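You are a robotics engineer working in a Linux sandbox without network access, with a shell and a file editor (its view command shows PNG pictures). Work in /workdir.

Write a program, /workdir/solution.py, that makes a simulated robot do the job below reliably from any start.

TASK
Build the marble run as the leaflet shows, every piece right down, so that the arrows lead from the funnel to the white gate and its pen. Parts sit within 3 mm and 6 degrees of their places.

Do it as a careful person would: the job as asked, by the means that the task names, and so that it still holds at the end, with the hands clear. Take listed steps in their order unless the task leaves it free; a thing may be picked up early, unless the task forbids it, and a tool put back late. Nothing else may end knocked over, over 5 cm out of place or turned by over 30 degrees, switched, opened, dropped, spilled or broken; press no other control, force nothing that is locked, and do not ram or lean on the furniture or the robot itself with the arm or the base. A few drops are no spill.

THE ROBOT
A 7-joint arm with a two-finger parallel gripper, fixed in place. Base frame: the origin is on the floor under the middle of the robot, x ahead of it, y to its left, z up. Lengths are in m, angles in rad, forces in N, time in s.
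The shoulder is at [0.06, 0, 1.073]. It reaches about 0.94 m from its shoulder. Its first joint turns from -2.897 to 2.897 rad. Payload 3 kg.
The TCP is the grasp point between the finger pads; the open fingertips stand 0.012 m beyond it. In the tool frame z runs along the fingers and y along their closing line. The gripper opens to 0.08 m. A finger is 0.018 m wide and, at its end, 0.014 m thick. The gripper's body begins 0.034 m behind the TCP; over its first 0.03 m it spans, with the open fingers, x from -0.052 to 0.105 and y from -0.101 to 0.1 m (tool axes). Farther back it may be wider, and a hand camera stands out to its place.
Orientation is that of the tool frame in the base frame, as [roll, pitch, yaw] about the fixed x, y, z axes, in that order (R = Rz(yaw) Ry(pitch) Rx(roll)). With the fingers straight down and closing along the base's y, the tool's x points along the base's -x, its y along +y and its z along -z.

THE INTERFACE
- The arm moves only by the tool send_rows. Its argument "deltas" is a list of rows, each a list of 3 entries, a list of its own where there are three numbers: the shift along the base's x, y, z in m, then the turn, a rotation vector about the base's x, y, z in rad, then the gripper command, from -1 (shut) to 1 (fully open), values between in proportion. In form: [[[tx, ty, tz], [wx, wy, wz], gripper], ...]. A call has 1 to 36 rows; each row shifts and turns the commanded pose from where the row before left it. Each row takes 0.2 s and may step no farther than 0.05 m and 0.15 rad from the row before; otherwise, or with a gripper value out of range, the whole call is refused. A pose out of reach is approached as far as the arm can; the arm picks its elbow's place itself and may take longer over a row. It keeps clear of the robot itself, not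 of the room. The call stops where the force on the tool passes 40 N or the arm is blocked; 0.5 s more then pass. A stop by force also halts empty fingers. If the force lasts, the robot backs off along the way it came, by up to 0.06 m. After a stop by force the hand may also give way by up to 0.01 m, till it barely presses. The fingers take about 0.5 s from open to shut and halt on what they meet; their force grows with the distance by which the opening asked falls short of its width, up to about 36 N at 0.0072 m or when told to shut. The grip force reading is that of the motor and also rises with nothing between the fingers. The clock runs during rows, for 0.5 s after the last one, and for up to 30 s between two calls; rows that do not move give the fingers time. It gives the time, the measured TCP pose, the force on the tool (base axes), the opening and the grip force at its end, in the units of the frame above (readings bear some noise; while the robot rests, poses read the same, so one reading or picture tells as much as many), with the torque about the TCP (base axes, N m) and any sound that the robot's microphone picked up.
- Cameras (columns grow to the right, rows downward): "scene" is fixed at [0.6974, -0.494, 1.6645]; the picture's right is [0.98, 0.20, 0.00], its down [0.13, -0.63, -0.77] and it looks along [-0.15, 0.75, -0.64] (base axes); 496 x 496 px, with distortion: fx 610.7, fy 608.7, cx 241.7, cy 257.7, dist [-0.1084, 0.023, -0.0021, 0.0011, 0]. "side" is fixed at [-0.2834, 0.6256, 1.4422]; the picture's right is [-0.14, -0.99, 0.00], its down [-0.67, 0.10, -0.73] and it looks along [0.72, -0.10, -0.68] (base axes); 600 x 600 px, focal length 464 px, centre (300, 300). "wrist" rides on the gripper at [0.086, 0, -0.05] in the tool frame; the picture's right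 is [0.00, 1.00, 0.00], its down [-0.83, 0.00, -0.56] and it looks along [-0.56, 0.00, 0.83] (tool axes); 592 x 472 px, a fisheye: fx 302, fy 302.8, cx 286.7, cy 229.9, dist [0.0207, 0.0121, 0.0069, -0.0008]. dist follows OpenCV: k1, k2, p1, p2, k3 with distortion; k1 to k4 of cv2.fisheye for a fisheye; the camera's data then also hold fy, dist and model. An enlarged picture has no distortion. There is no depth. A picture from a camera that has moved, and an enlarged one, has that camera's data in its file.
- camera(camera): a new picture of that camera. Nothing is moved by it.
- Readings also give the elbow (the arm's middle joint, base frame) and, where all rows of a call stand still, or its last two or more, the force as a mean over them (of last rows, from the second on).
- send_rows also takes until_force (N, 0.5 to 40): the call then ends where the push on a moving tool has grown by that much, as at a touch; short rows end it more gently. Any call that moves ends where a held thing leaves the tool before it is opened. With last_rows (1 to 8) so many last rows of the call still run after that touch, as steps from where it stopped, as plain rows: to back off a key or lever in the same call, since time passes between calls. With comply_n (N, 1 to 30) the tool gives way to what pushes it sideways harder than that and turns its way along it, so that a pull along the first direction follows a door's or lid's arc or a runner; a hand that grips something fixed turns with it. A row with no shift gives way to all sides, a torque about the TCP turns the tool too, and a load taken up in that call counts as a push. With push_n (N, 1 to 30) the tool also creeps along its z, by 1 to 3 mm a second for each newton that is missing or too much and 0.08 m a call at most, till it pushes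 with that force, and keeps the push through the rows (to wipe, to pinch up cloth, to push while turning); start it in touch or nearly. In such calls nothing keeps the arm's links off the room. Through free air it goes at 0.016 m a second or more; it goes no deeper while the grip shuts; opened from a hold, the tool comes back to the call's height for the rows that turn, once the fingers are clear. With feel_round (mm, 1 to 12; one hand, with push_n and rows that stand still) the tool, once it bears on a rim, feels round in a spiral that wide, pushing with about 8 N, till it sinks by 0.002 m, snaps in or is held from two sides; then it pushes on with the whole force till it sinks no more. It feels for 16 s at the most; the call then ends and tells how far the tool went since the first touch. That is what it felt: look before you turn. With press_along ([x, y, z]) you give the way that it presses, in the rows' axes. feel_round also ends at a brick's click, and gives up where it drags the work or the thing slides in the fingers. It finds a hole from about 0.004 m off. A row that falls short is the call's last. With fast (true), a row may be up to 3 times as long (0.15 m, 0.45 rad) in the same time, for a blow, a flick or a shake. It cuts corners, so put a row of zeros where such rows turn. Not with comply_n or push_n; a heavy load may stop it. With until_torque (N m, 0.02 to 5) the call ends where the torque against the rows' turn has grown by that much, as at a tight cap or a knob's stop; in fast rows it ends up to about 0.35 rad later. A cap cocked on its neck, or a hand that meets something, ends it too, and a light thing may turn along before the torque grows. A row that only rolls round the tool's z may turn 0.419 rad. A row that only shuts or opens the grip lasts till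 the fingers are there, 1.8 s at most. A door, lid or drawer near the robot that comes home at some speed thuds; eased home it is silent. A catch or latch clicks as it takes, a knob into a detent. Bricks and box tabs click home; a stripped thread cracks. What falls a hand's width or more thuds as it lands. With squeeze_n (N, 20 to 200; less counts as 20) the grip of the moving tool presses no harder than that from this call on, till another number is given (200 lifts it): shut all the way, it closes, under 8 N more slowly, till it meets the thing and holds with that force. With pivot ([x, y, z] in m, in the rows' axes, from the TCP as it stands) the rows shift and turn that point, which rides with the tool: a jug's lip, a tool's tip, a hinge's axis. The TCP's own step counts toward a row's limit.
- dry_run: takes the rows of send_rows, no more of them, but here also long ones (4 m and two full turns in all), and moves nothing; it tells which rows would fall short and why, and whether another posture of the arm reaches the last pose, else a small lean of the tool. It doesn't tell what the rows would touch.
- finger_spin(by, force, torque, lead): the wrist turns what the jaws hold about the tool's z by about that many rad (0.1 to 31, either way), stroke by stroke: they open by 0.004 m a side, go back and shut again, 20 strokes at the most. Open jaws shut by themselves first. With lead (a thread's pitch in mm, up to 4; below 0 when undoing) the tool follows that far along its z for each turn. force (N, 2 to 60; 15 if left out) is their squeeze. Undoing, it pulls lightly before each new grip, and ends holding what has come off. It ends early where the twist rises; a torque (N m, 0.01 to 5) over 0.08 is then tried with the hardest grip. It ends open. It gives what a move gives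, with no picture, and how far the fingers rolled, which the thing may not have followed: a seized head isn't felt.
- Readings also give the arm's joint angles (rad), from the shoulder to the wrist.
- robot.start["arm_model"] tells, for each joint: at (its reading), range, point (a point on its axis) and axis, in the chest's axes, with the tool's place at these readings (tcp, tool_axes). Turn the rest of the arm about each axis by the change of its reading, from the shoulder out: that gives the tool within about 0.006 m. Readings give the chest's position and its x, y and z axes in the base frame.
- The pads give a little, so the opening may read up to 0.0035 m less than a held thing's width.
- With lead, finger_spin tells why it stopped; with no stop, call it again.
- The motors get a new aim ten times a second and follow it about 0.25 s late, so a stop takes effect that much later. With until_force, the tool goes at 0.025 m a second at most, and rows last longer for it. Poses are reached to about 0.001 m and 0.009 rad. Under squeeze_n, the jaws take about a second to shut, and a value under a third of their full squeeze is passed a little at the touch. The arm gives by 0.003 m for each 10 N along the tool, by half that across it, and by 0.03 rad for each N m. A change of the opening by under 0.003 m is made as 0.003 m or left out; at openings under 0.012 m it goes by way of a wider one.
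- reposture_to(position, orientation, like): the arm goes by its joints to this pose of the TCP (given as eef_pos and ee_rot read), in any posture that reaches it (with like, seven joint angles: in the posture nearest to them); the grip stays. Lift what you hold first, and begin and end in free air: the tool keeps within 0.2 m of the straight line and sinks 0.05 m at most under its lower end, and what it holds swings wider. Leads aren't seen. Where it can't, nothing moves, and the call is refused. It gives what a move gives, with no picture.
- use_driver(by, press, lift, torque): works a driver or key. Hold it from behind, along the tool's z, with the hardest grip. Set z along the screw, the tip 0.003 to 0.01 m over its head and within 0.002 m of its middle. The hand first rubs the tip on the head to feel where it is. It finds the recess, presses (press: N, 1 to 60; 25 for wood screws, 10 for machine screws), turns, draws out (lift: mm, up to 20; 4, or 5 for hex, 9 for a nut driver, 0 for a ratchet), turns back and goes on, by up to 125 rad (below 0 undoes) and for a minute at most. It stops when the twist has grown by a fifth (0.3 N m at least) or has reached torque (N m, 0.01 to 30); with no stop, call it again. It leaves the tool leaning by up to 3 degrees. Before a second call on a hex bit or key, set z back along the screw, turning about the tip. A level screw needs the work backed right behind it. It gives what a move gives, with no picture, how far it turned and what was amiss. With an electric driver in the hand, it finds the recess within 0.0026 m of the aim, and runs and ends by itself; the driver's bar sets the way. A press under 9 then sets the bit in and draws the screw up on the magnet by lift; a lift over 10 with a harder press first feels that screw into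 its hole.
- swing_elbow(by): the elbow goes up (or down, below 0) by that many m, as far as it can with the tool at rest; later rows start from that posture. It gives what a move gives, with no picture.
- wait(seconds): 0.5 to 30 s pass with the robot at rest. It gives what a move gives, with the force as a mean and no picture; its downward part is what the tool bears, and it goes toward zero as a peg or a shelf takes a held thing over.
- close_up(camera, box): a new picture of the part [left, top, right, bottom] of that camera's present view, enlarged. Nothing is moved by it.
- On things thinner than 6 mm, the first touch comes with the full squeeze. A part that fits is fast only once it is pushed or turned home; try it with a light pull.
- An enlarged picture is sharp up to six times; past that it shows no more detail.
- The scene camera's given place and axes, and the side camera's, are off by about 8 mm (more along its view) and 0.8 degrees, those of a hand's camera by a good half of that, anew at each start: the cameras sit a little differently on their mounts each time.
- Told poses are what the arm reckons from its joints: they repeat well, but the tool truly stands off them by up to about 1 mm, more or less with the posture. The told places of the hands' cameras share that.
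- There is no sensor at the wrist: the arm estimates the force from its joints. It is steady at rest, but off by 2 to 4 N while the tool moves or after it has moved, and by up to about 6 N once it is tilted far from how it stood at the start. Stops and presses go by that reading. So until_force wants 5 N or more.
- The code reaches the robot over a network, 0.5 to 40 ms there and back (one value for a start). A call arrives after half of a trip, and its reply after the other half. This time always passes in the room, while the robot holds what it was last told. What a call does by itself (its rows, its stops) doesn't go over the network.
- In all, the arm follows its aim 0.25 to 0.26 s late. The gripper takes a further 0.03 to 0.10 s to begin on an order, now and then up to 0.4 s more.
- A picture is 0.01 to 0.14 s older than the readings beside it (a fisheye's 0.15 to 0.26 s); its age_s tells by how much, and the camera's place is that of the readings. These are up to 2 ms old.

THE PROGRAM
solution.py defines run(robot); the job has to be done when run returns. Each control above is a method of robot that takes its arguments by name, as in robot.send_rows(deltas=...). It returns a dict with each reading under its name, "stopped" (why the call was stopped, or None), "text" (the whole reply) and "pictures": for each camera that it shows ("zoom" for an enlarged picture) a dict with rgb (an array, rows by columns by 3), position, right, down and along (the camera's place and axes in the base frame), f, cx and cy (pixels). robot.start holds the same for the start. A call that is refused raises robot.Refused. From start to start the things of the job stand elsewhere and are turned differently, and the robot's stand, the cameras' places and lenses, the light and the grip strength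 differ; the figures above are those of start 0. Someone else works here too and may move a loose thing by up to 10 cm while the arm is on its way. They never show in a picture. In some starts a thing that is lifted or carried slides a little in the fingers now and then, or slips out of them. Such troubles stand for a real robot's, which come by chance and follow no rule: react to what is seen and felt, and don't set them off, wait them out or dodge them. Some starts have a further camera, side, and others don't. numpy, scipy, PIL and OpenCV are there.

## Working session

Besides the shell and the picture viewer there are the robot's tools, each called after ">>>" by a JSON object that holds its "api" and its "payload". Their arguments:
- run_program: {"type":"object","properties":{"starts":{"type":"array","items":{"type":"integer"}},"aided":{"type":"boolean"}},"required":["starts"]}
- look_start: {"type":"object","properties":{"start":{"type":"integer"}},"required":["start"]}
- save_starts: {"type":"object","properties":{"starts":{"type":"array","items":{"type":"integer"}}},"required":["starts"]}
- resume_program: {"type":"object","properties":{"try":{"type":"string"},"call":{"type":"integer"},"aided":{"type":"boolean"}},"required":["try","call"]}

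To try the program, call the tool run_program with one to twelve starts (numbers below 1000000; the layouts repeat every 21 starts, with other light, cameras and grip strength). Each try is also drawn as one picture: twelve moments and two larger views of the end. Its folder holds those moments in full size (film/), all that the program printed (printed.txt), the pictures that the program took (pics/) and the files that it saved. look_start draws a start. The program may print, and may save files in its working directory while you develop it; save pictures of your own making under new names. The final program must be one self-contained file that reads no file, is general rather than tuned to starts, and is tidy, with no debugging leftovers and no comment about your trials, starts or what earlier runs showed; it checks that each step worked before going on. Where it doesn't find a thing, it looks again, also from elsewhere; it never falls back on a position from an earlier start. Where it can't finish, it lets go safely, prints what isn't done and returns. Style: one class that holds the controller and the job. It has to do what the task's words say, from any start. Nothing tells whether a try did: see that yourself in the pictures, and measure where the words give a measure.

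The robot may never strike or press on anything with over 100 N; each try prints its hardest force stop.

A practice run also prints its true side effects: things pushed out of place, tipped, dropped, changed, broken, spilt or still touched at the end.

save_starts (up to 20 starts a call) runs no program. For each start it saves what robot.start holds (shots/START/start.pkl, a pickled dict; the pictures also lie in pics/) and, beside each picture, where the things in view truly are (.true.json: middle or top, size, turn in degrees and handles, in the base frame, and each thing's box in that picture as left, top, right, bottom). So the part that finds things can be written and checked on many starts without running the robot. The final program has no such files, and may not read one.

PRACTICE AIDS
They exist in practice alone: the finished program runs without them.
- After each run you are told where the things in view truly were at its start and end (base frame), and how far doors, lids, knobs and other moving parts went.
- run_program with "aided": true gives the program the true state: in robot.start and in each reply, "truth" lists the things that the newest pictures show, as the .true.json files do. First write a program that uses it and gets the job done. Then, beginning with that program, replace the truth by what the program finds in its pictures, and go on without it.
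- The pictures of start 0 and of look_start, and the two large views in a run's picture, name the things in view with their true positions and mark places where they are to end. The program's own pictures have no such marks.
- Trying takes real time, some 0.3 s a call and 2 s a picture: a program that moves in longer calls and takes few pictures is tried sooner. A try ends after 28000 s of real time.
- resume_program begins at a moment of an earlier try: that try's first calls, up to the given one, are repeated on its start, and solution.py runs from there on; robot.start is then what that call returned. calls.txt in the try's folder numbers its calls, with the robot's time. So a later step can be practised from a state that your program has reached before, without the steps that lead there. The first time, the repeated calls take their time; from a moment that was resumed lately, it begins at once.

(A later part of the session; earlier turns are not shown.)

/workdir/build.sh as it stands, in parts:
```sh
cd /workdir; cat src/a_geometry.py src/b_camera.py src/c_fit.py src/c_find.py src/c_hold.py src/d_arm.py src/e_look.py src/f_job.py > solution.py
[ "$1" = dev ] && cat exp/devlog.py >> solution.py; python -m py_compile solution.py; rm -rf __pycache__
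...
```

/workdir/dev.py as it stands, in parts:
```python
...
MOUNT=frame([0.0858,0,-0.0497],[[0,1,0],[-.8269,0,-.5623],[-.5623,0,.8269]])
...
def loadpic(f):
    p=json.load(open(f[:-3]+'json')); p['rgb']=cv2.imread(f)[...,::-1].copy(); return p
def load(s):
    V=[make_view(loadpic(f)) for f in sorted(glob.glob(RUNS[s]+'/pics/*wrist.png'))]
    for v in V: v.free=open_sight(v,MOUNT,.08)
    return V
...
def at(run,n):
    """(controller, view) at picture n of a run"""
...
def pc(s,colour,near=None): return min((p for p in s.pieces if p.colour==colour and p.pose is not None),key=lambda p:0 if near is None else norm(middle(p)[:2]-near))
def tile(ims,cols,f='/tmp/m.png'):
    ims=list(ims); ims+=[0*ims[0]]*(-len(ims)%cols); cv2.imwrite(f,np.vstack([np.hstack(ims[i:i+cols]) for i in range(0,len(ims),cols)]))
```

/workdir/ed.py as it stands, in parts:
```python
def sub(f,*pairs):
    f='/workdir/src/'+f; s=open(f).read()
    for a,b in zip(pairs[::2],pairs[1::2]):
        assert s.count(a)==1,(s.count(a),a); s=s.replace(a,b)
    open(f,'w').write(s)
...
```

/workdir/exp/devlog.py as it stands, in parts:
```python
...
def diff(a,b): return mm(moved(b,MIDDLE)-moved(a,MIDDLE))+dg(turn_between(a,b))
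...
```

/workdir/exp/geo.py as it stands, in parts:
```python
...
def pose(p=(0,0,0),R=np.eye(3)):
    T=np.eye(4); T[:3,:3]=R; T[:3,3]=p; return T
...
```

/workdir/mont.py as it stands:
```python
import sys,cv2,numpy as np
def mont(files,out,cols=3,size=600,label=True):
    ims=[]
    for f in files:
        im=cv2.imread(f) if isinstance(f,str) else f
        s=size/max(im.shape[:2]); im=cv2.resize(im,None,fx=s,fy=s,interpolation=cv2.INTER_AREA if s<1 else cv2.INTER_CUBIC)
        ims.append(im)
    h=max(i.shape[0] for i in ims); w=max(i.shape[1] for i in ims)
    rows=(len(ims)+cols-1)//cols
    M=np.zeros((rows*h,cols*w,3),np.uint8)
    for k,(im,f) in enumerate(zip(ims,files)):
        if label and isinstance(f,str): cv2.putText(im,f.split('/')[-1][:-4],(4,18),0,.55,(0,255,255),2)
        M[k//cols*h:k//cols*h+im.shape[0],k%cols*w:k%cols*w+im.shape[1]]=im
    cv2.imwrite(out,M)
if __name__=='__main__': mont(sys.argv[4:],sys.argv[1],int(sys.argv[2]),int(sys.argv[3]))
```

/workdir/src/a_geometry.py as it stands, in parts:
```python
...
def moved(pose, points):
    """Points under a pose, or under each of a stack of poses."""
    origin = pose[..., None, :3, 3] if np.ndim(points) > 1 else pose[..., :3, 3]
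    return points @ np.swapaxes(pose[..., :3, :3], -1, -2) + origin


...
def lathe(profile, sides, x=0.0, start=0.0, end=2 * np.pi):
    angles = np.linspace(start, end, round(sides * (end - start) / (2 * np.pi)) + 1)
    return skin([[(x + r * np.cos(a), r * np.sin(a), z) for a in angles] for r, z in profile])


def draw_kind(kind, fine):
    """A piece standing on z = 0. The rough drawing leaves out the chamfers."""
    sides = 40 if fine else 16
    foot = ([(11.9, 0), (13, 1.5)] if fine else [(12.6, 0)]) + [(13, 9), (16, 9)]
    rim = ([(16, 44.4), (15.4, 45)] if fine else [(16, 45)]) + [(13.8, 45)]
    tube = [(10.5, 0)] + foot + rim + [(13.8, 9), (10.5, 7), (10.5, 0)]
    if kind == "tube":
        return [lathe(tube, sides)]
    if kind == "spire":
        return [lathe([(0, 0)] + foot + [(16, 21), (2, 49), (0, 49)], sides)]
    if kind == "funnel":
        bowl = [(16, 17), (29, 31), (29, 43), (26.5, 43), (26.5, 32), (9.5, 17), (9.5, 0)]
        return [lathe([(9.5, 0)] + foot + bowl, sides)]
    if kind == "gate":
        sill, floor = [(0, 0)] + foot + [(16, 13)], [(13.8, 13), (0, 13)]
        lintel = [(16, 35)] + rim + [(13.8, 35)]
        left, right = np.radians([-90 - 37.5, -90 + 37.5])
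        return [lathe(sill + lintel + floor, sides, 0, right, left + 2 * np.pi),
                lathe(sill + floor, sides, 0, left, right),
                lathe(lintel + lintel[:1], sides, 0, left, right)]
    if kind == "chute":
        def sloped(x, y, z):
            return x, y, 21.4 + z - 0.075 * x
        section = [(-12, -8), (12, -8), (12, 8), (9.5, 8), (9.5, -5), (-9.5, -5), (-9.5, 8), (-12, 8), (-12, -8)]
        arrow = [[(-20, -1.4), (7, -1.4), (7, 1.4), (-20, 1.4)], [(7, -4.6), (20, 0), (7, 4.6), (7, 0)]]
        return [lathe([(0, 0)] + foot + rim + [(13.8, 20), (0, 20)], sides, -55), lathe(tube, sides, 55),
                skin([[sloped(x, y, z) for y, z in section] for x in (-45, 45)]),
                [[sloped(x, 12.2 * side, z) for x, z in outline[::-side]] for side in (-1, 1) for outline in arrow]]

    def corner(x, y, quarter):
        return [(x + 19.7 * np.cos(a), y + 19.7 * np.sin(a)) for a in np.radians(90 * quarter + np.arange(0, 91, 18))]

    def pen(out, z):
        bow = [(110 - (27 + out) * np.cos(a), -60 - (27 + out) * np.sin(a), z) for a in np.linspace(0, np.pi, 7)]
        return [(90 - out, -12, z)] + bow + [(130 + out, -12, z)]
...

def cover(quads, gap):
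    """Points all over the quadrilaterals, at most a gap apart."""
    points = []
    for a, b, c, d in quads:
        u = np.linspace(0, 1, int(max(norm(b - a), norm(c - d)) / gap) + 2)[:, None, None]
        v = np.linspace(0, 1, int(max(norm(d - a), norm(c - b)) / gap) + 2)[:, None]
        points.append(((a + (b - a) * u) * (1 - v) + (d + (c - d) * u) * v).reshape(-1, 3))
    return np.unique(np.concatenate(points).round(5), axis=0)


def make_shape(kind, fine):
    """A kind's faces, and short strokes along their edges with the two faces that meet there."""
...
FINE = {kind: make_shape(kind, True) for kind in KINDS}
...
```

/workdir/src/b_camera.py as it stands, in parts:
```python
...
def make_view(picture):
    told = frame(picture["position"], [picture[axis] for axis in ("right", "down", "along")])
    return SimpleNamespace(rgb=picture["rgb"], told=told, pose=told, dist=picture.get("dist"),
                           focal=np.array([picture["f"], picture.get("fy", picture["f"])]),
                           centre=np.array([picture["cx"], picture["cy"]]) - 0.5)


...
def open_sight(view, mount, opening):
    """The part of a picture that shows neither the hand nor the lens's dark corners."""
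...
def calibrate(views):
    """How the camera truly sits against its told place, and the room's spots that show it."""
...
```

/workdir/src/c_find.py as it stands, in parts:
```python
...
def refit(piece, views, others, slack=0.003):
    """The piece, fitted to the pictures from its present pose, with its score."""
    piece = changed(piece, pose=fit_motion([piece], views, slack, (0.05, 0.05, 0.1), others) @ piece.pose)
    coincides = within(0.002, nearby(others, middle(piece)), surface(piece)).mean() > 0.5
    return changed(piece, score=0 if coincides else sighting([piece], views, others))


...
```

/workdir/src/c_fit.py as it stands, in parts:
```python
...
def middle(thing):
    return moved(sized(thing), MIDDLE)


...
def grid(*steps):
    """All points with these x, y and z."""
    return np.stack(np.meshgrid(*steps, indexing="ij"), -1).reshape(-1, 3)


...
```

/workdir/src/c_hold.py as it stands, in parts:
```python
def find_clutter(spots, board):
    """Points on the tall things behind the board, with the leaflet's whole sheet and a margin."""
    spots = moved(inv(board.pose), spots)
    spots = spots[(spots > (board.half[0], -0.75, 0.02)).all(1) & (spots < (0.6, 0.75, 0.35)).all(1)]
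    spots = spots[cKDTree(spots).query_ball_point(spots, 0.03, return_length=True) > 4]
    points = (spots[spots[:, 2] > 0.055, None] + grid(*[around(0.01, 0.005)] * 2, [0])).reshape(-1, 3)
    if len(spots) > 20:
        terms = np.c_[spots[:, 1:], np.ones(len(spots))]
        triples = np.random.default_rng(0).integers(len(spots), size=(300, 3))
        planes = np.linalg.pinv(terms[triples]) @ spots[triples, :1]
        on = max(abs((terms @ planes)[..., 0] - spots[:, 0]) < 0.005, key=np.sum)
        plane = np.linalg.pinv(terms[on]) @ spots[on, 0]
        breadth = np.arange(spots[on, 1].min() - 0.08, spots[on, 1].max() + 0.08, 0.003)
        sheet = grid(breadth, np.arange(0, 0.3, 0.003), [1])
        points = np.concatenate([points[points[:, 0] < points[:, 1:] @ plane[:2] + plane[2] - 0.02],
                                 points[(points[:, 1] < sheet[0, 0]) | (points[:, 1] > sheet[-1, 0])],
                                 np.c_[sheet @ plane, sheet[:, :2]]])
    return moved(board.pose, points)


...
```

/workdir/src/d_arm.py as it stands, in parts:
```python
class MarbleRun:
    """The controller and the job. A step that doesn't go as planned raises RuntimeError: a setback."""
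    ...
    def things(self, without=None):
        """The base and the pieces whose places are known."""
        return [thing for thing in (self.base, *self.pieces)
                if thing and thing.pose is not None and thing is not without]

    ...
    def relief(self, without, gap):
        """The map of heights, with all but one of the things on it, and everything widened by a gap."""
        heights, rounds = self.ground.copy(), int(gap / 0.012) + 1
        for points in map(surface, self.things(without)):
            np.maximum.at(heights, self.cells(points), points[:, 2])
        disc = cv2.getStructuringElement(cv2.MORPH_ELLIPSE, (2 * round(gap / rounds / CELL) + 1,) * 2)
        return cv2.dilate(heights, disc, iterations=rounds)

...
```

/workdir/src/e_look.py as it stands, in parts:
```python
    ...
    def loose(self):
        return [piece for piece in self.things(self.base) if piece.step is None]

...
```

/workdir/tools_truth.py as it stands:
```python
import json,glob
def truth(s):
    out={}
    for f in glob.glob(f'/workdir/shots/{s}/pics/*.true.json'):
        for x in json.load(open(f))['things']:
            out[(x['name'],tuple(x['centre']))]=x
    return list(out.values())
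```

View /tmp/m.png

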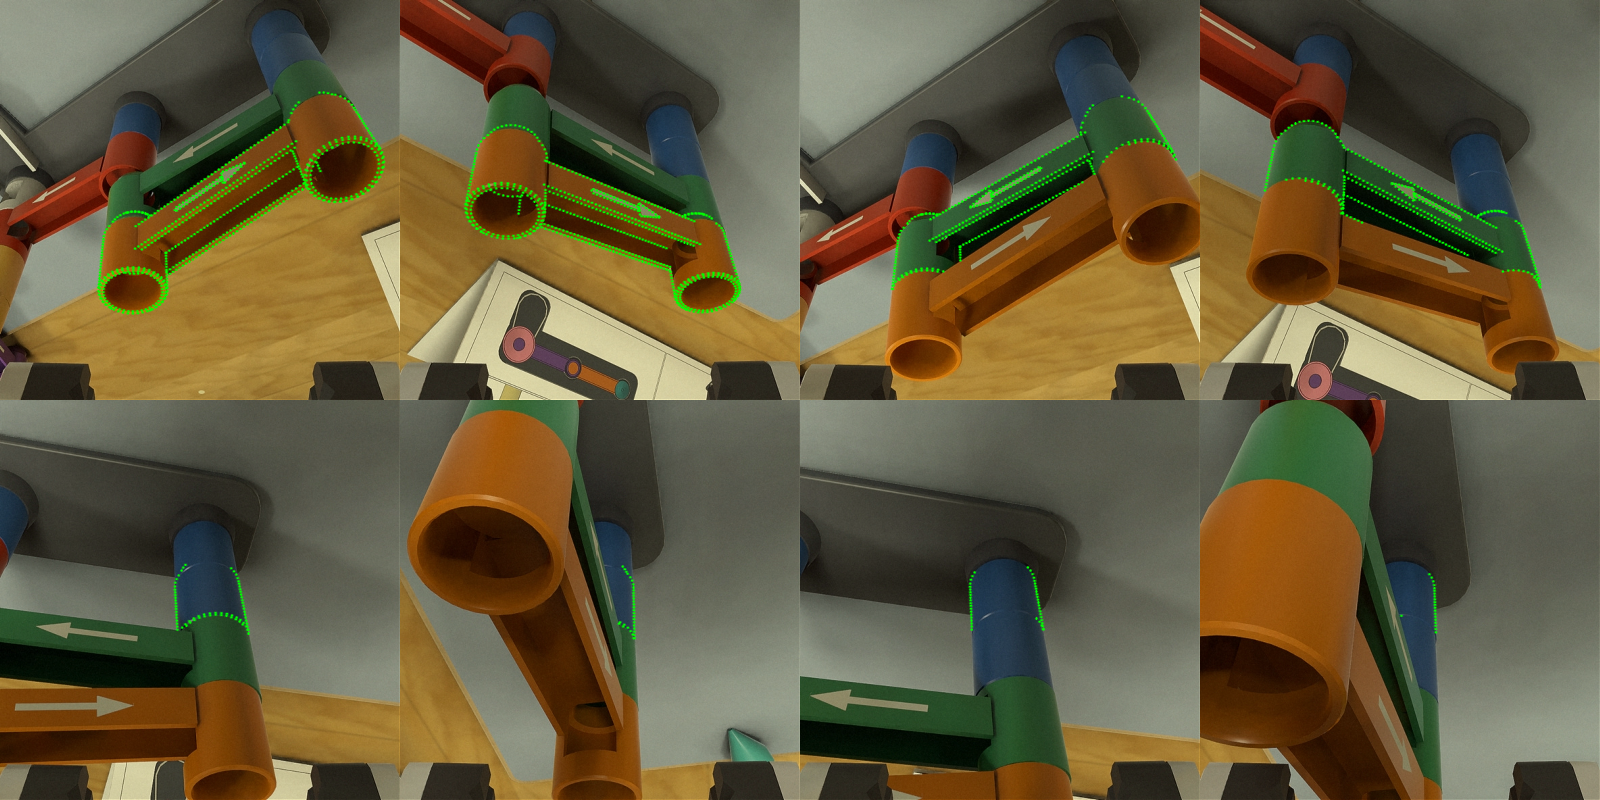

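View /tmp/m2.png

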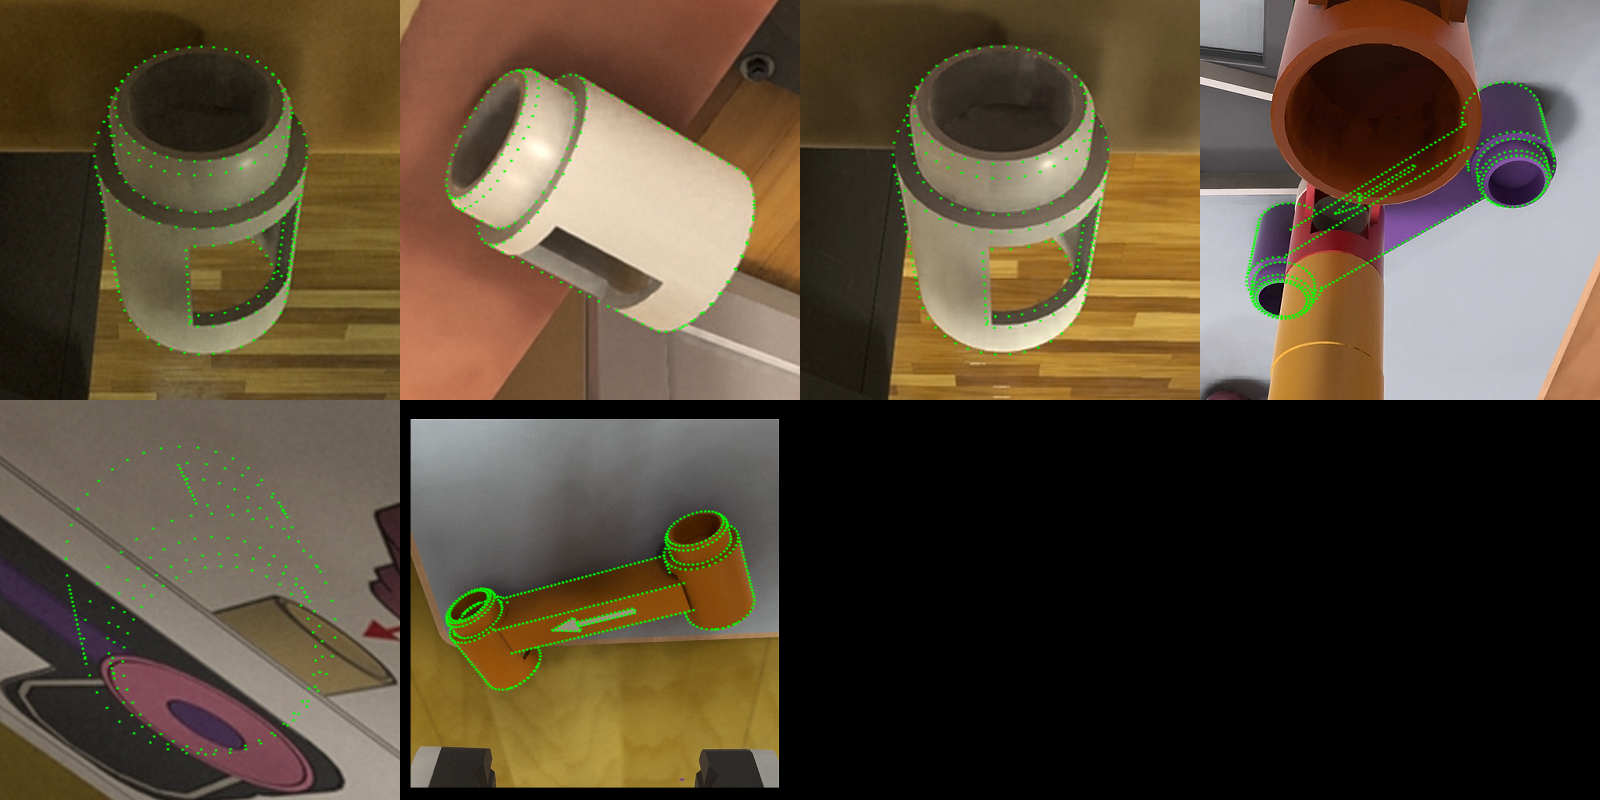

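```bash
cd /workdir && cat ed.py; cat > /tmp/a.py <<'E'
from dev import *
import dev,inspect
src=open('/workdir/src/a_geometry.py').read(); src=src[src.index('def draw_kind'):src.index('def cover')]
for R,n,col,kind in (('029_start223',44,'white','gate'),('024_start13',70,'white','gate'),('027_start8',307,'purple','chute')):
    s,v=at(R,n); p=pc(s,col); o=s.things(p); out=[]
    for d in (0,7,8,9,10,11,12,13,15,17,19):
        t=src.replace('[(0, 0)] + foot',f'[(0,{d}),(10.5,{d}),(10.5,0)] + foot') if d else src
        exec(t,vars(dev)); FINE[kind]=make_shape(kind,True)
        f=refit(refit(p,[v],o,.001),[v],o,.0003); out.append((d,round(f.score,3)))
    print(R,kind,out)
E
./py /tmp/a.py
cat > /tmp/b.py <<'E'
from dev import *
R='029_start228'
f=sorted(glob.glob(f'/workdir/runs/{R}/state*.pkl')); print([x[-7:-4] for x in f])
s=MarbleRun.__new__(MarbleRun); vars(s).update(pickle.load(open(f'/workdir/runs/{R}/state220.pkl','rb')))
print([(p.colour,middle(p),p.pose[:3,2]) for p in s.loose()], s.board.pose[:3,3], s.board.half)
h=s.relief(None,0.002)-s.ground.min()
im=cv2.applyColorMap(np.uint8(np.clip(np.sqrt(h/0.3),0,1)*255),cv2.COLORMAP_JET)[::-1,::-1]
sc=cv2.resize(cv2.imread(sorted(glob.glob(f'/workdir/runs/{R}/film/*'))[-1]),(800,800))
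tile([im,sc],2)
E
./py /tmp/b.py; ls runs/029_start228/film
```

```text
def sub(f,*pairs):
    f='/workdir/src/'+f; s=open(f).read()
    for a,b in zip(pairs[::2],pairs[1::2]):
        assert s.count(a)==1,(s.count(a),a); s=s.replace(a,b)
    open(f,'w').write(s)
def fn(f,name,new):
    import re
    f='/workdir/src/'+f; s=open(f).read(); m=re.search(r'^( *)def '+name+r'\(',s,re.M); ind=m.group(1)
    e=re.search(r'\n+(?= {0,%d}\S)|\n*\Z'%len(ind),s[m.end():])
    new=new.strip('\n'); end=m.end()+(e.start() if new else e.end())
    open(f,'w').write(s[:m.start()]+new+s[end:])
029_start223 gate [(0, np.float64(0.734)), (7, np.float64(0.67)), (8, np.float64(0.69)), (9, np.float64(0.699)), (10, np.float64(0.7)), (11, np.float64(0.699)), (12, np.float64(0.705)), (13, np.float64(0.696)), (15, np.float64(0.703)), (17, np.float64(0.709)), (19, np.float64(0.717))]
024_start13 gate [(0, np.float64(0.785)), (7, np.float64(0.708)), (8, np.float64(0.731)), (9, np.float64(0.744)), (10, np.float64(0.757)), (11, np.float64(0.744)), (12, np.float64(0.755)), (13, np.float64(0.744)), (15, np.float64(0.746)), (17, np.float64(0.75)), (19, np.float64(0.761))]
027_start8 chute [(0, np.float64(0.823)), (7, np.float64(0.787)), (8, np.float64(0.787)), (9, np.float64(0.808)), (10, np.float64(0.829)), (11, np.float64(0.835)), (12, np.float64(0.831)), (13, np.float64(0.821)), (15, np.float64(0.82)), (17, np.float64(0.807)), (19, np.float64(0.812))]
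['021', '123', '133', '145', '149', '161', '165', '177', '220', '232', '236', '248', '252', '264', '268', '280', '284', '296', '300', '312', '316', '328', '332', '344', '348', '364', '368', '372']
[('yellow', array([ 0.702, -0.515,  0.76 ]), array([-0.002, -0.001,  1.   ])), ('pink', array([ 0.476, -0.442,  0.765]), array([-0.001,  0.006,  1.   ]))] [ 0.549 -0.189  0.741] [0.152 0.371]
00_0s.png
01_48s.png
02_101s.png
03_210s.png
04_326s.png
05_516s.png
06_715s.png
07_928s.png
08_1145s.png
09_1419s.png
10_1751s.png
11_2086s.png
```

View /tmp/m.png

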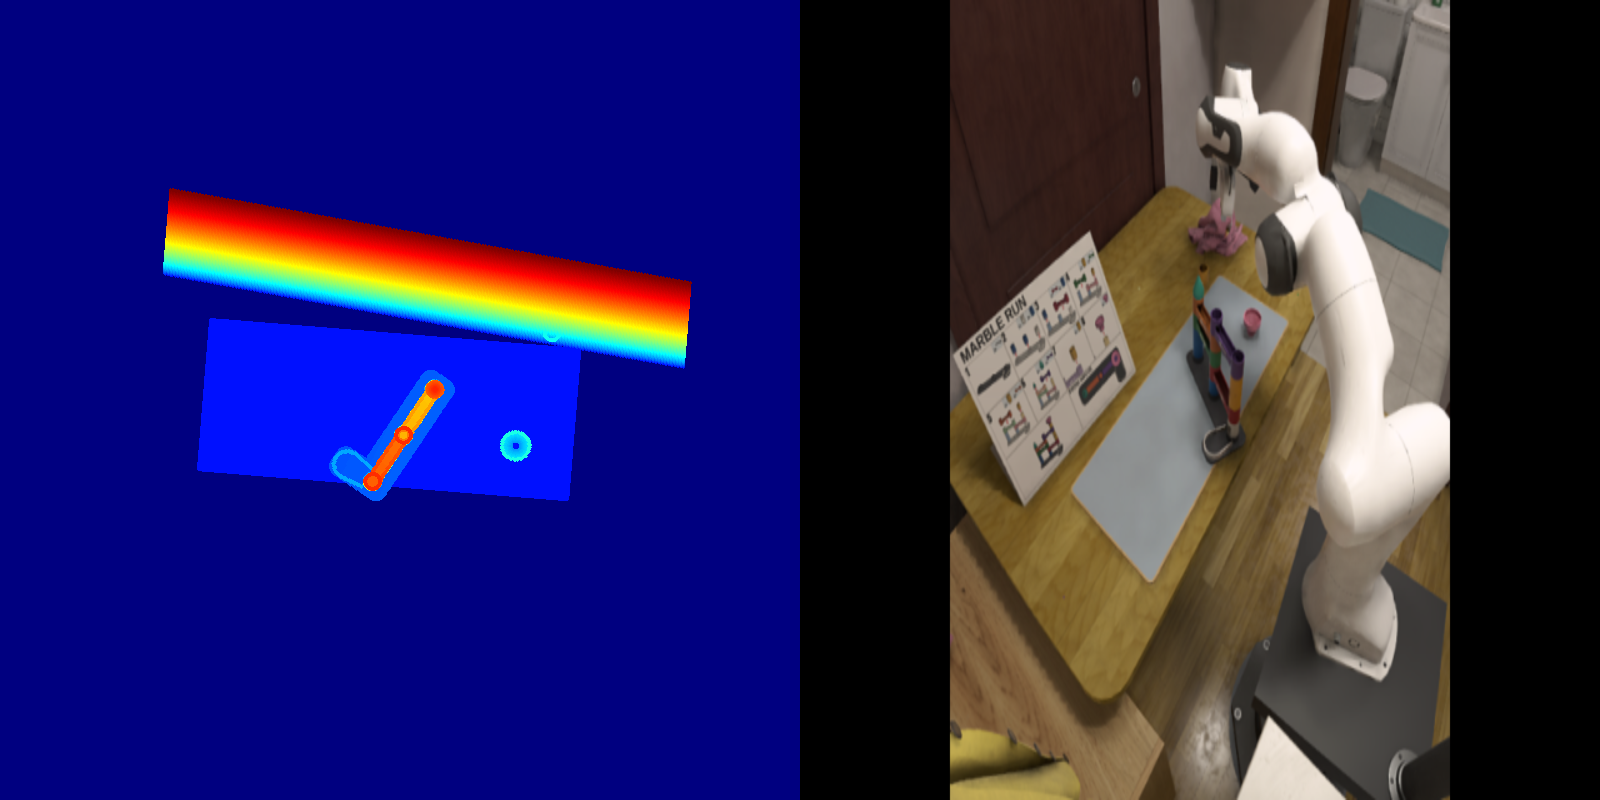

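```bash
cd /workdir && cat > /tmp/e.py <<'E'
from ed import *
sub('c_find.py','''        plane = np.linalg.pinv(terms[on]) @ spots[on, 0]
''','''        along = np.sort(spots[on, 1])
        along = max(np.split(along, 1 + np.flatnonzero(np.diff(along) > 0.08)), key=len)
        on &= (spots[:, 1] >= along[0]) & (spots[:, 1] <= along[-1])
        plane = np.linalg.pinv(terms[on]) @ spots[on, 0]
''','''        breadth = np.arange(spots[on, 1].min() - 0.08, spots[on, 1].max() + 0.08, 0.003)
        sheet = grid(breadth, np.arange(0, 0.3, 0.003), [1])
''','''        sheet = grid(np.arange(along[0] - 0.08, along[-1] + 0.08, 0.003), np.arange(0, 0.3, 0.003), [1])
''')
sub('a_geometry.py','''    foot = ([(11.9, 0), (13, 1.5)] if fine else [(12.6, 0)]) + [(13, 9), (16, 9)]
''','''    foot = [(10.5, 0)] + ([(11.9, 0), (13, 1.5)] if fine else [(12.6, 0)]) + [(13, 9), (16, 9)]
''','tube = [(10.5, 0)] + foot + rim','tube = foot + rim',
'lathe([(0, 0)] + foot + [(16, 21)','lathe([(0, 9), (10.5, 9)] + foot + [(16, 21)',
'lathe([(9.5, 0)] + foot + bowl','lathe([(9.5, 0)] + foot[1:] + bowl',
'[(0, 0)] + foot + [(16, 13)]','[(0, 11), (10.5, 11)] + foot + [(16, 13)]',
'''        return [lathe([(0, 0)] + foot + rim + [(13.8, 20), (0, 20)], sides, -55), lathe(tube, sides, 55),
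''','''        inlet = [(0, 11), (10.5, 11)] + foot + rim + [(13.8, 20), (0, 20)]
        return [lathe(inlet, sides, -55), lathe(tube, sides, 55),
''')
E
./py /tmp/e.py; cat > exp/c1.py <<'E'
from dev import *
C='/workdir/exp/spots.pkl'; S=pickle.load(open(C,'rb')) if os.path.exists(C) else {}
for d in sorted(glob.glob('/workdir/runs/02[3-9]_start*')+glob.glob('/workdir/runs/03*_start*')):
    R=d.split('/')[-1]
    if not glob.glob(d+'/state*.pkl'): continue
    st=pickle.load(open(sorted(glob.glob(d+'/state*.pkl'))[0],'rb'))
    if R not in S:
        F=sorted(glob.glob(d+'/pics/*wrist.png'),key=lambda f:int(f.split('/')[-1].split('_')[0])); F=[f for f in F if int(f.split('/')[-1].split('_')[0])>0][:12]
        V=[make_view(loadpic(f)) for f in F]
        for v in V: v.free=open_sight(v,MOUNT,.08)
        S[R]=calibrate(V)[1]; pickle.dump(S,open(C,'wb'))
    b=st['board']; P=moved(inv(b.pose),find_clutter(S[R],b)); n=int(R.split('start')[1])
    T=[t for t in truth(n%21) if 'leaflet' in t['name']][0]; c=moved(inv(b.pose),np.array(T['centre']))
    top=P[P[:,2]>.295]; low=P[P[:,2]<.002]
    print(R,len(P)-100*len(low),'margins %.3f %.3f'%(c[1]-.21-low[:,1].min(),low[:,1].max()-c[1]-.21),'front %.3f %.3f'%(low[0,0],low[-1,0]))
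E
./py exp/c1.py
```

```text
Traceback (most recent call last):
  File "/tmp/e.py", line 2, in <module>
    sub('c_find.py','''        plane = np.linalg.pinv(terms[on]) @ spots[on, 0]
    ~~~^^^^^^^^^^^^^^^^^^^^^^^^^^^^^^^^^^^^^^^^^^^^^^^^^^^^^^^^^^^^^^^^^^^^^^^^
  File "/workdir/ed.py", line 4, in sub
    assert s.count(a)==1,(s.count(a),a); s=s.replace(a,b)
           ^^^^^^^^^^^^^
AssertionError: (0, '        plane = np.linalg.pinv(terms[on]) @ spots[on, 0]\n')
Traceback (most recent call last):
  File "/workdir/exp/c1.py", line 13, in <module>
    T=[t for t in truth(n%21) if 'leaflet' in t['name']][0]; c=moved(inv(b.pose),np.array(T['centre']))
      ~~~~~~~~~~~~~~~~~~~~~~~~~~~~~~~~~~~~~~~~~~~~~~~~~~^^^
IndexError: list index out of range
```

```bash
cd /workdir && sed -i "s/c_find.py/c_hold.py/" /tmp/e.py && ./py /tmp/e.py && ./py -c "
from tools_truth import truth
for s in (0,18): print([(t['name'],t['centre'],t['size']) for t in truth(s) if 'marble' not in t['name']])"
```

```text
[('blue work board', [0.474, 0.536, 0.743], [0.75, 0.287, 0.006])]
[]
```

```bash
cd /workdir && python - <<'E'
s=open('exp/c1.py').read()
s=s[:s.index("    T=[t for")]+"""    low=P[P[:,2]<.002]
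    print(R[:3]+'_'+R[9:],len(P)-100*len(low),'w %.2f mid %.2f'%(np.ptp(low[:,1]),low[:,1].mean()),'front %.2f %.2f'%(low[0,0],low[-1,0]),end=' | ')
"""
open('exp/c1.py','w').write(s)
E
./py exp/c1.py
```

```text
023_10 20 w 0.51 mid 0.28 front 0.20 0.21 | 023_15 5 w 0.48 mid 0.19 front 0.24 0.31 | 023_2 5 w 0.48 mid 0.30 front 0.23 0.22 | 023_5 6 w 0.50 mid 0.28 front 0.19 0.23 | 024_0 4 w 0.52 mid 0.22 front 0.33 0.19 | 024_11 9 w 0.49 mid 0.23 front 0.16 0.21 | 024_13 23 w 0.49 mid 0.25 front 0.22 0.26 | 024_14 5 w 0.51 mid 0.27 front 0.25 0.19 | 024_17 0 w 0.48 mid 0.22 front 0.28 0.23 | 024_20 0 w 0.52 mid 0.26 front 0.24 0.17 | 024_3 0 w 0.48 mid 0.23 front 0.23 0.21 | 024_9 640 w 0.49 mid 0.21 front 0.21 0.22 | 025_12 0 w 0.46 mid 0.27 front 0.21 0.26 | 025_16 0 w 0.45 mid 0.22 front 0.22 0.29 | 025_18 0 w 0.49 mid 0.22 front 0.19 0.23 | 025_6 8 w 0.49 mid 0.20 front 0.27 0.24 | 025_7 25 w 0.51 mid 0.28 front 0.16 0.28 | 025_8 3 w 0.48 mid 0.25 front 0.29 0.25 | 026_111 0 w 0.48 mid 0.20 front 0.27 0.24 | 026_112 4 w 0.49 mid 0.28 front 0.16 0.28 | 026_113 0 w 0.50 mid 0.24 front 0.29 0.25 | 026_117 16 w 0.47 mid 0.27 front 0.21 0.26 | 026_121 74 w 0.52 mid 0.24 front 0.22 0.30 | 026_123 0 w 0.48 mid 0.22 front 0.19 0.24 | 026_19 0 w 0.49 mid 0.26 front 0.18 0.27 | 027_111 6 w 0.49 mid 0.20 front 0.27 0.24 | 027_123 0 w 0.47 mid 0.23 front 0.19 0.23 | 027_16 0 w 0.47 mid 0.23 front 0.22 0.30 | 027_22 0 w 0.47 mid 0.26 front 0.28 0.22 | 027_7 285 w 0.36 mid 0.21 front 0.16 0.24 | 027_8 7 w 0.48 mid 0.24 front 0.29 0.25 | 029_211 0 w 0.47 mid 0.29 front 0.28 0.22 | 029_216 0 w 0.48 mid 0.21 front 0.27 0.24 | 029_217 0 w 0.42 mid 0.25 front 0.16 0.26 | 029_218 0 w 0.51 mid 0.25 front 0.29 0.25 | 029_219 0 w 0.51 mid 0.20 front 0.21 0.22 | 029_221 0 w 0.49 mid 0.23 front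 0.17 0.22 | 029_222 0 w 0.49 mid 0.26 front 0.22 0.26 | 029_223 5 w 0.49 mid 0.26 front 0.22 0.26 | 029_226 0 w 0.49 mid 0.25 front 0.22 0.30 | 029_228 0 w 0.50 mid 0.22 front 0.19 0.23 | 
```

```bash
cd /workdir && sed -i 's/np.diff(along) > 0.08/np.diff(along) > 0.15/' src/c_hold.py && ./py exp/c1.py | tr '|' '\n' | awk '{print $4}' | sort | uniq -c | tr '\n' ' '; python lg.py 029 222 | cut -c1-200 | head -16; python lg.py 029 211 | cut -c1-200 | head -36; python lg.py 029 226 -b | cut -c1-200 | head; grep -h unwind runs/029*/log.txt | cut -c1-120
```

```text
      1        1 0.42       1 0.45       1 0.46       5 0.47       9 0.48      12 0.49       3 0.50       6 0.51       3 0.52 == 029_start222
SURVEY scale 0.9326 base (449.3 483.6 752.8) (-41.7) missing []
0 blue t0 fin (0.3 0.0)  L-0.5 w30.0
[251]   review 8 [blue] pic 30
[280]   inspect blue (0.48,) False pic 34
[299]   inspect blue (0.48,) False pic 38
[327]    follow False stopped in row 8: the held thing left the tool; the commanded pose is now the measured one short (1.2 0.8 0.3) q [1.1, 0.9, 0.3, 1.1, -0.4, 0.9, -2.7] F [-1.6, 0.4, -0.1]
[327] SETBACK the arm was held up on its way pic 42 glance>aim_camera>travel
[373]   review 8 [blue] pic 50
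[396]   inspect blue (0.48,) False pic 54
[411]   inspect blue (0.48,) False pic 58
[486]   review 16 [blue] pic 74
SURVEY scale 0.9326 base (449.3 483.9 753.1) (-41.7) missing ['blue']
[530] TRUE []
0 blue t0 fin (9.9 10.0)  L-0.3 w30.0 L0.6 seat[-0.1, 0.0, -0.3]
1 blue t92 park (8.2 10.0)  L-0.7 w28.8 L-0.3
== 029_start211
[272]   inspect red (0.48,) False pic 21
[289]   inspect orange (0.48,) (577.1 504.8 777.8) pic 25
[361]   review 16 [red] pic 41
SURVEY scale 1.0516 base (448.3 391.2 765.4) (-44.0) missing ['red']
[622] TRUE []
0 blue t0 fin (5.1 5.0)  L-0.5 w34.0 L0.4 seat[-0.0, -0.1, -0.8]
1 blue t0 fin (5.0 5.0)  L-0.9 w33.5 L-0.1 seat[-0.3, 0.3, -0.4]
2 white t0 fin (10.0 10.0)  L-0.6 w34.0 L-0.1 seat[0.1, 0.1, -0.1] yaw-1.2
3 blue t0 fin (0.1 0.0)  L-0.6 w34.0 L0.1 seat[0.4, 0.5, -0.3]
[881] SETBACK no red chute was found pic 89 run>build>advance
[920]   review 8 [red] pic 97
SURVEY scale 1.0516 base (448.5 391.2 765.7) (-44.1) missing []
4 red t3 fin (2.0 5.0)  L-0.4 w25.3 L-0.1 seat[0.5, 0.4, 0.5] yaw0.3
5 green t0 fin (0.2 0.0)  L-1.0 w25.3 L-0.1 seat[0.6, 0.4, 0.3] yaw-0.4
6 yellow t0 fin (5.1 5.0)  L-0.6 w34.0 L-0.0 seat[0.2, 0.5, 0.2]
7 orange t3 fin (12.9 10.0)  L-0.4 w25.3 L-0.2 seat[-0.4, 0.6, 0.0] yaw-0.1
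8 yellow t0 fin (9.9 10.0)  L-0.6 w33.5
[1302]   review 8 [yellow] pic 154
[1320]   inspect yellow (0.48,) False pic 158
[1333]   inspect yellow (0.48,) False pic 162
[1404]   review 16 [yellow] pic 178
SURVEY scale 1.0516 base (448.7 391.2 765.4) (-44.2) missing []
8 yellow t0 fin (4.9 5.0)  L-0.2 w33.0 L-0.1 seat[0.6, 0.4, 0.6]
9 teal t0 fin (10.0 10.0)  L-0.5 w32.5 L-0.9 seat[0.1, 0.3, -0.3]
10 purple t3 fin (2.8 0.0)  L-0.4 w25.3 L6.2 seat[0.1, -0.1, 0.4] yaw-0.2
[1670]   inspect yellow () False pic 215
[1670] SETBACK the yellow tube isnt where it was pic 215 run>build>advance
[1714]   review 8 [yellow] pic 223
[1733]   inspect yellow (0.48,) False pic 227
[1807]   review 16 [yellow] pic 243
[1823]   inspect yellow (0.48,) False pic 247
[1839]   inspect yellow (0.48,) False pic 251
SURVEY scale 1.0516 base (448.7 391.5 765.3) (-44.2) missing ['yellow']
[1867] TRUE []
[1867] SETBACK no yellow tube was found pic 251 run>build>advance
== 029_start226
0 blue t0 fin (9.9 10.0)  L-0.5 w33.9 <poli blue 0.24 0.1 [23]>
[185] SETBACK the blue tube sits oddly in the hand pic 23 advance>insert>measure_hold
 L17.1
[249]   review 8 [blue] pic 35
0 blue t0 fin (5.0 5.0)  <pick blue 0.03 0.3 [40]>
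[272] SETBACK the blue tube isnt where it was pic 40 build>advance>pick
[323]   review 8 [blue] pic 52
[667]   review 8 [red] pic 109
11 yellow t90 park (44.8 45.0)  L-0.5 w33.9 L-0.1
[401]   unwind [-0.8, -0.3, -0.0, 2.0, -0.0, 1.4, -0.8] None [0.3652, -0.353, 1.2056]
```

```bash
cd /workdir && R=runs/029_start222; grep -v " app \|refit shows" $R/log.txt | head -24 | cut -c1-200; cat $R/printed.txt | uniq -c | head; F=$(ls $R/pics/*.png | sort -t/ -k4 -n); python mont.py /tmp/m.png 4 400 $(echo "$F" | sed -n '25,27p;30p;34p;40p;44,45p;46,49p')
```

```text
[3]     swing [-0.674, 0.318] [-0.649, 0.18] (-54.9 49.9 -7.1) (-31.6 27.0 -2.2) (0.2 -0.1 -0.2)
[154] SURVEY seat (-2.4 1.8 -0.9) (3.1 -1.6 5.4) scale 0.9326 base (449.3 483.6 752.8) (-41.7) missing []
[175]    refit find_askew blue 0.74 (-0.2 -0.8 0.2)(0.3 1.5 9.9) [19, 21]
[175]    refit find_askew blue 0.74 (-0.2 -0.8 0.2)(0.3 1.5 9.9) [19, 21]
[176]    refit refine blue 0.78 (0.0 0.0 0.0)(0.4 0.3 10.3) [19, 21]
[178] PLAN 0 blue tube (198.5 652.0 766.0) tilt 0 final hold (0.0 0.0 33.8) leans (0.3 0.0) clock 130.7
[184]    refit pick blue 0.74 (0.3 -0.1 -0.1)(-0.4 -0.1 -1.4) [22]
[187]   lower (-0.5) xy (-0.2 0.3)
[189]   grip 0.03 28.9
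[191] SETBACK the blue tube isn't in the hand pic 22 pick>follow>check_grip
[249]   track True (-0.0 0.5 0.0)(-0.0 0.0 -0.0) 0.52
[251]   review 8 ['blue'] pic 30
[278]    refit find_askew blue 0.14 (-0.2 0.8 -0.8)(-0.2 0.7 2.3) [32, 34]
[278]    refit find_askew blue 0.01 (-0.9 1.6 -0.5)(2.6 -1.4 2.0) [32, 34]
[280]   inspect blue (0.48,) False pic 34
[298]    refit find_askew blue 0.13 (0.8 1.0 -0.1)(-0.2 1.6 0.6) [36, 38]
[298]    refit find_askew blue 0.02 (-0.2 1.9 -1.9)(3.3 0.4 -2.4) [36, 38]
[299]   inspect blue (0.48,) False pic 38
[327]    follow False stopped in row 8: the held thing left the tool; the commanded pose is now the measured one short (1.2 0.8 0.3) q [1.1, 0.9, 0.3, 1.1, -0.4, 0.9, -2.7] F [-1.6, 0.4, -0.1]
[327] SETBACK the arm was held up on its way pic 42 glance>aim_camera>travel
[370]   track True (0.1 -0.1 -0.2)(0.1 -0.1 -0.0) 0.57
[373]   review 8 ['blue'] pic 50
[391]    refit find_askew blue 0.17 (-0.7 1.1 -0.8)(0.0 3.6 3.1) [52, 54]
[392]    refit find_askew blue 0.06 (-1.0 1.5 -0.2)(3.3 -0.6 -0.2) [52, 54]
      1 Setback: the blue tube isn't in the hand.
      1 Setback: the arm was held up on its way.
     10 Setback: no blue tube was found.
      1 Not built in: blue tube, red chute, green chute, yellow tube, orange chute, yellow tube, teal spire, purple chute, yellow tube, pink funnel.
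```

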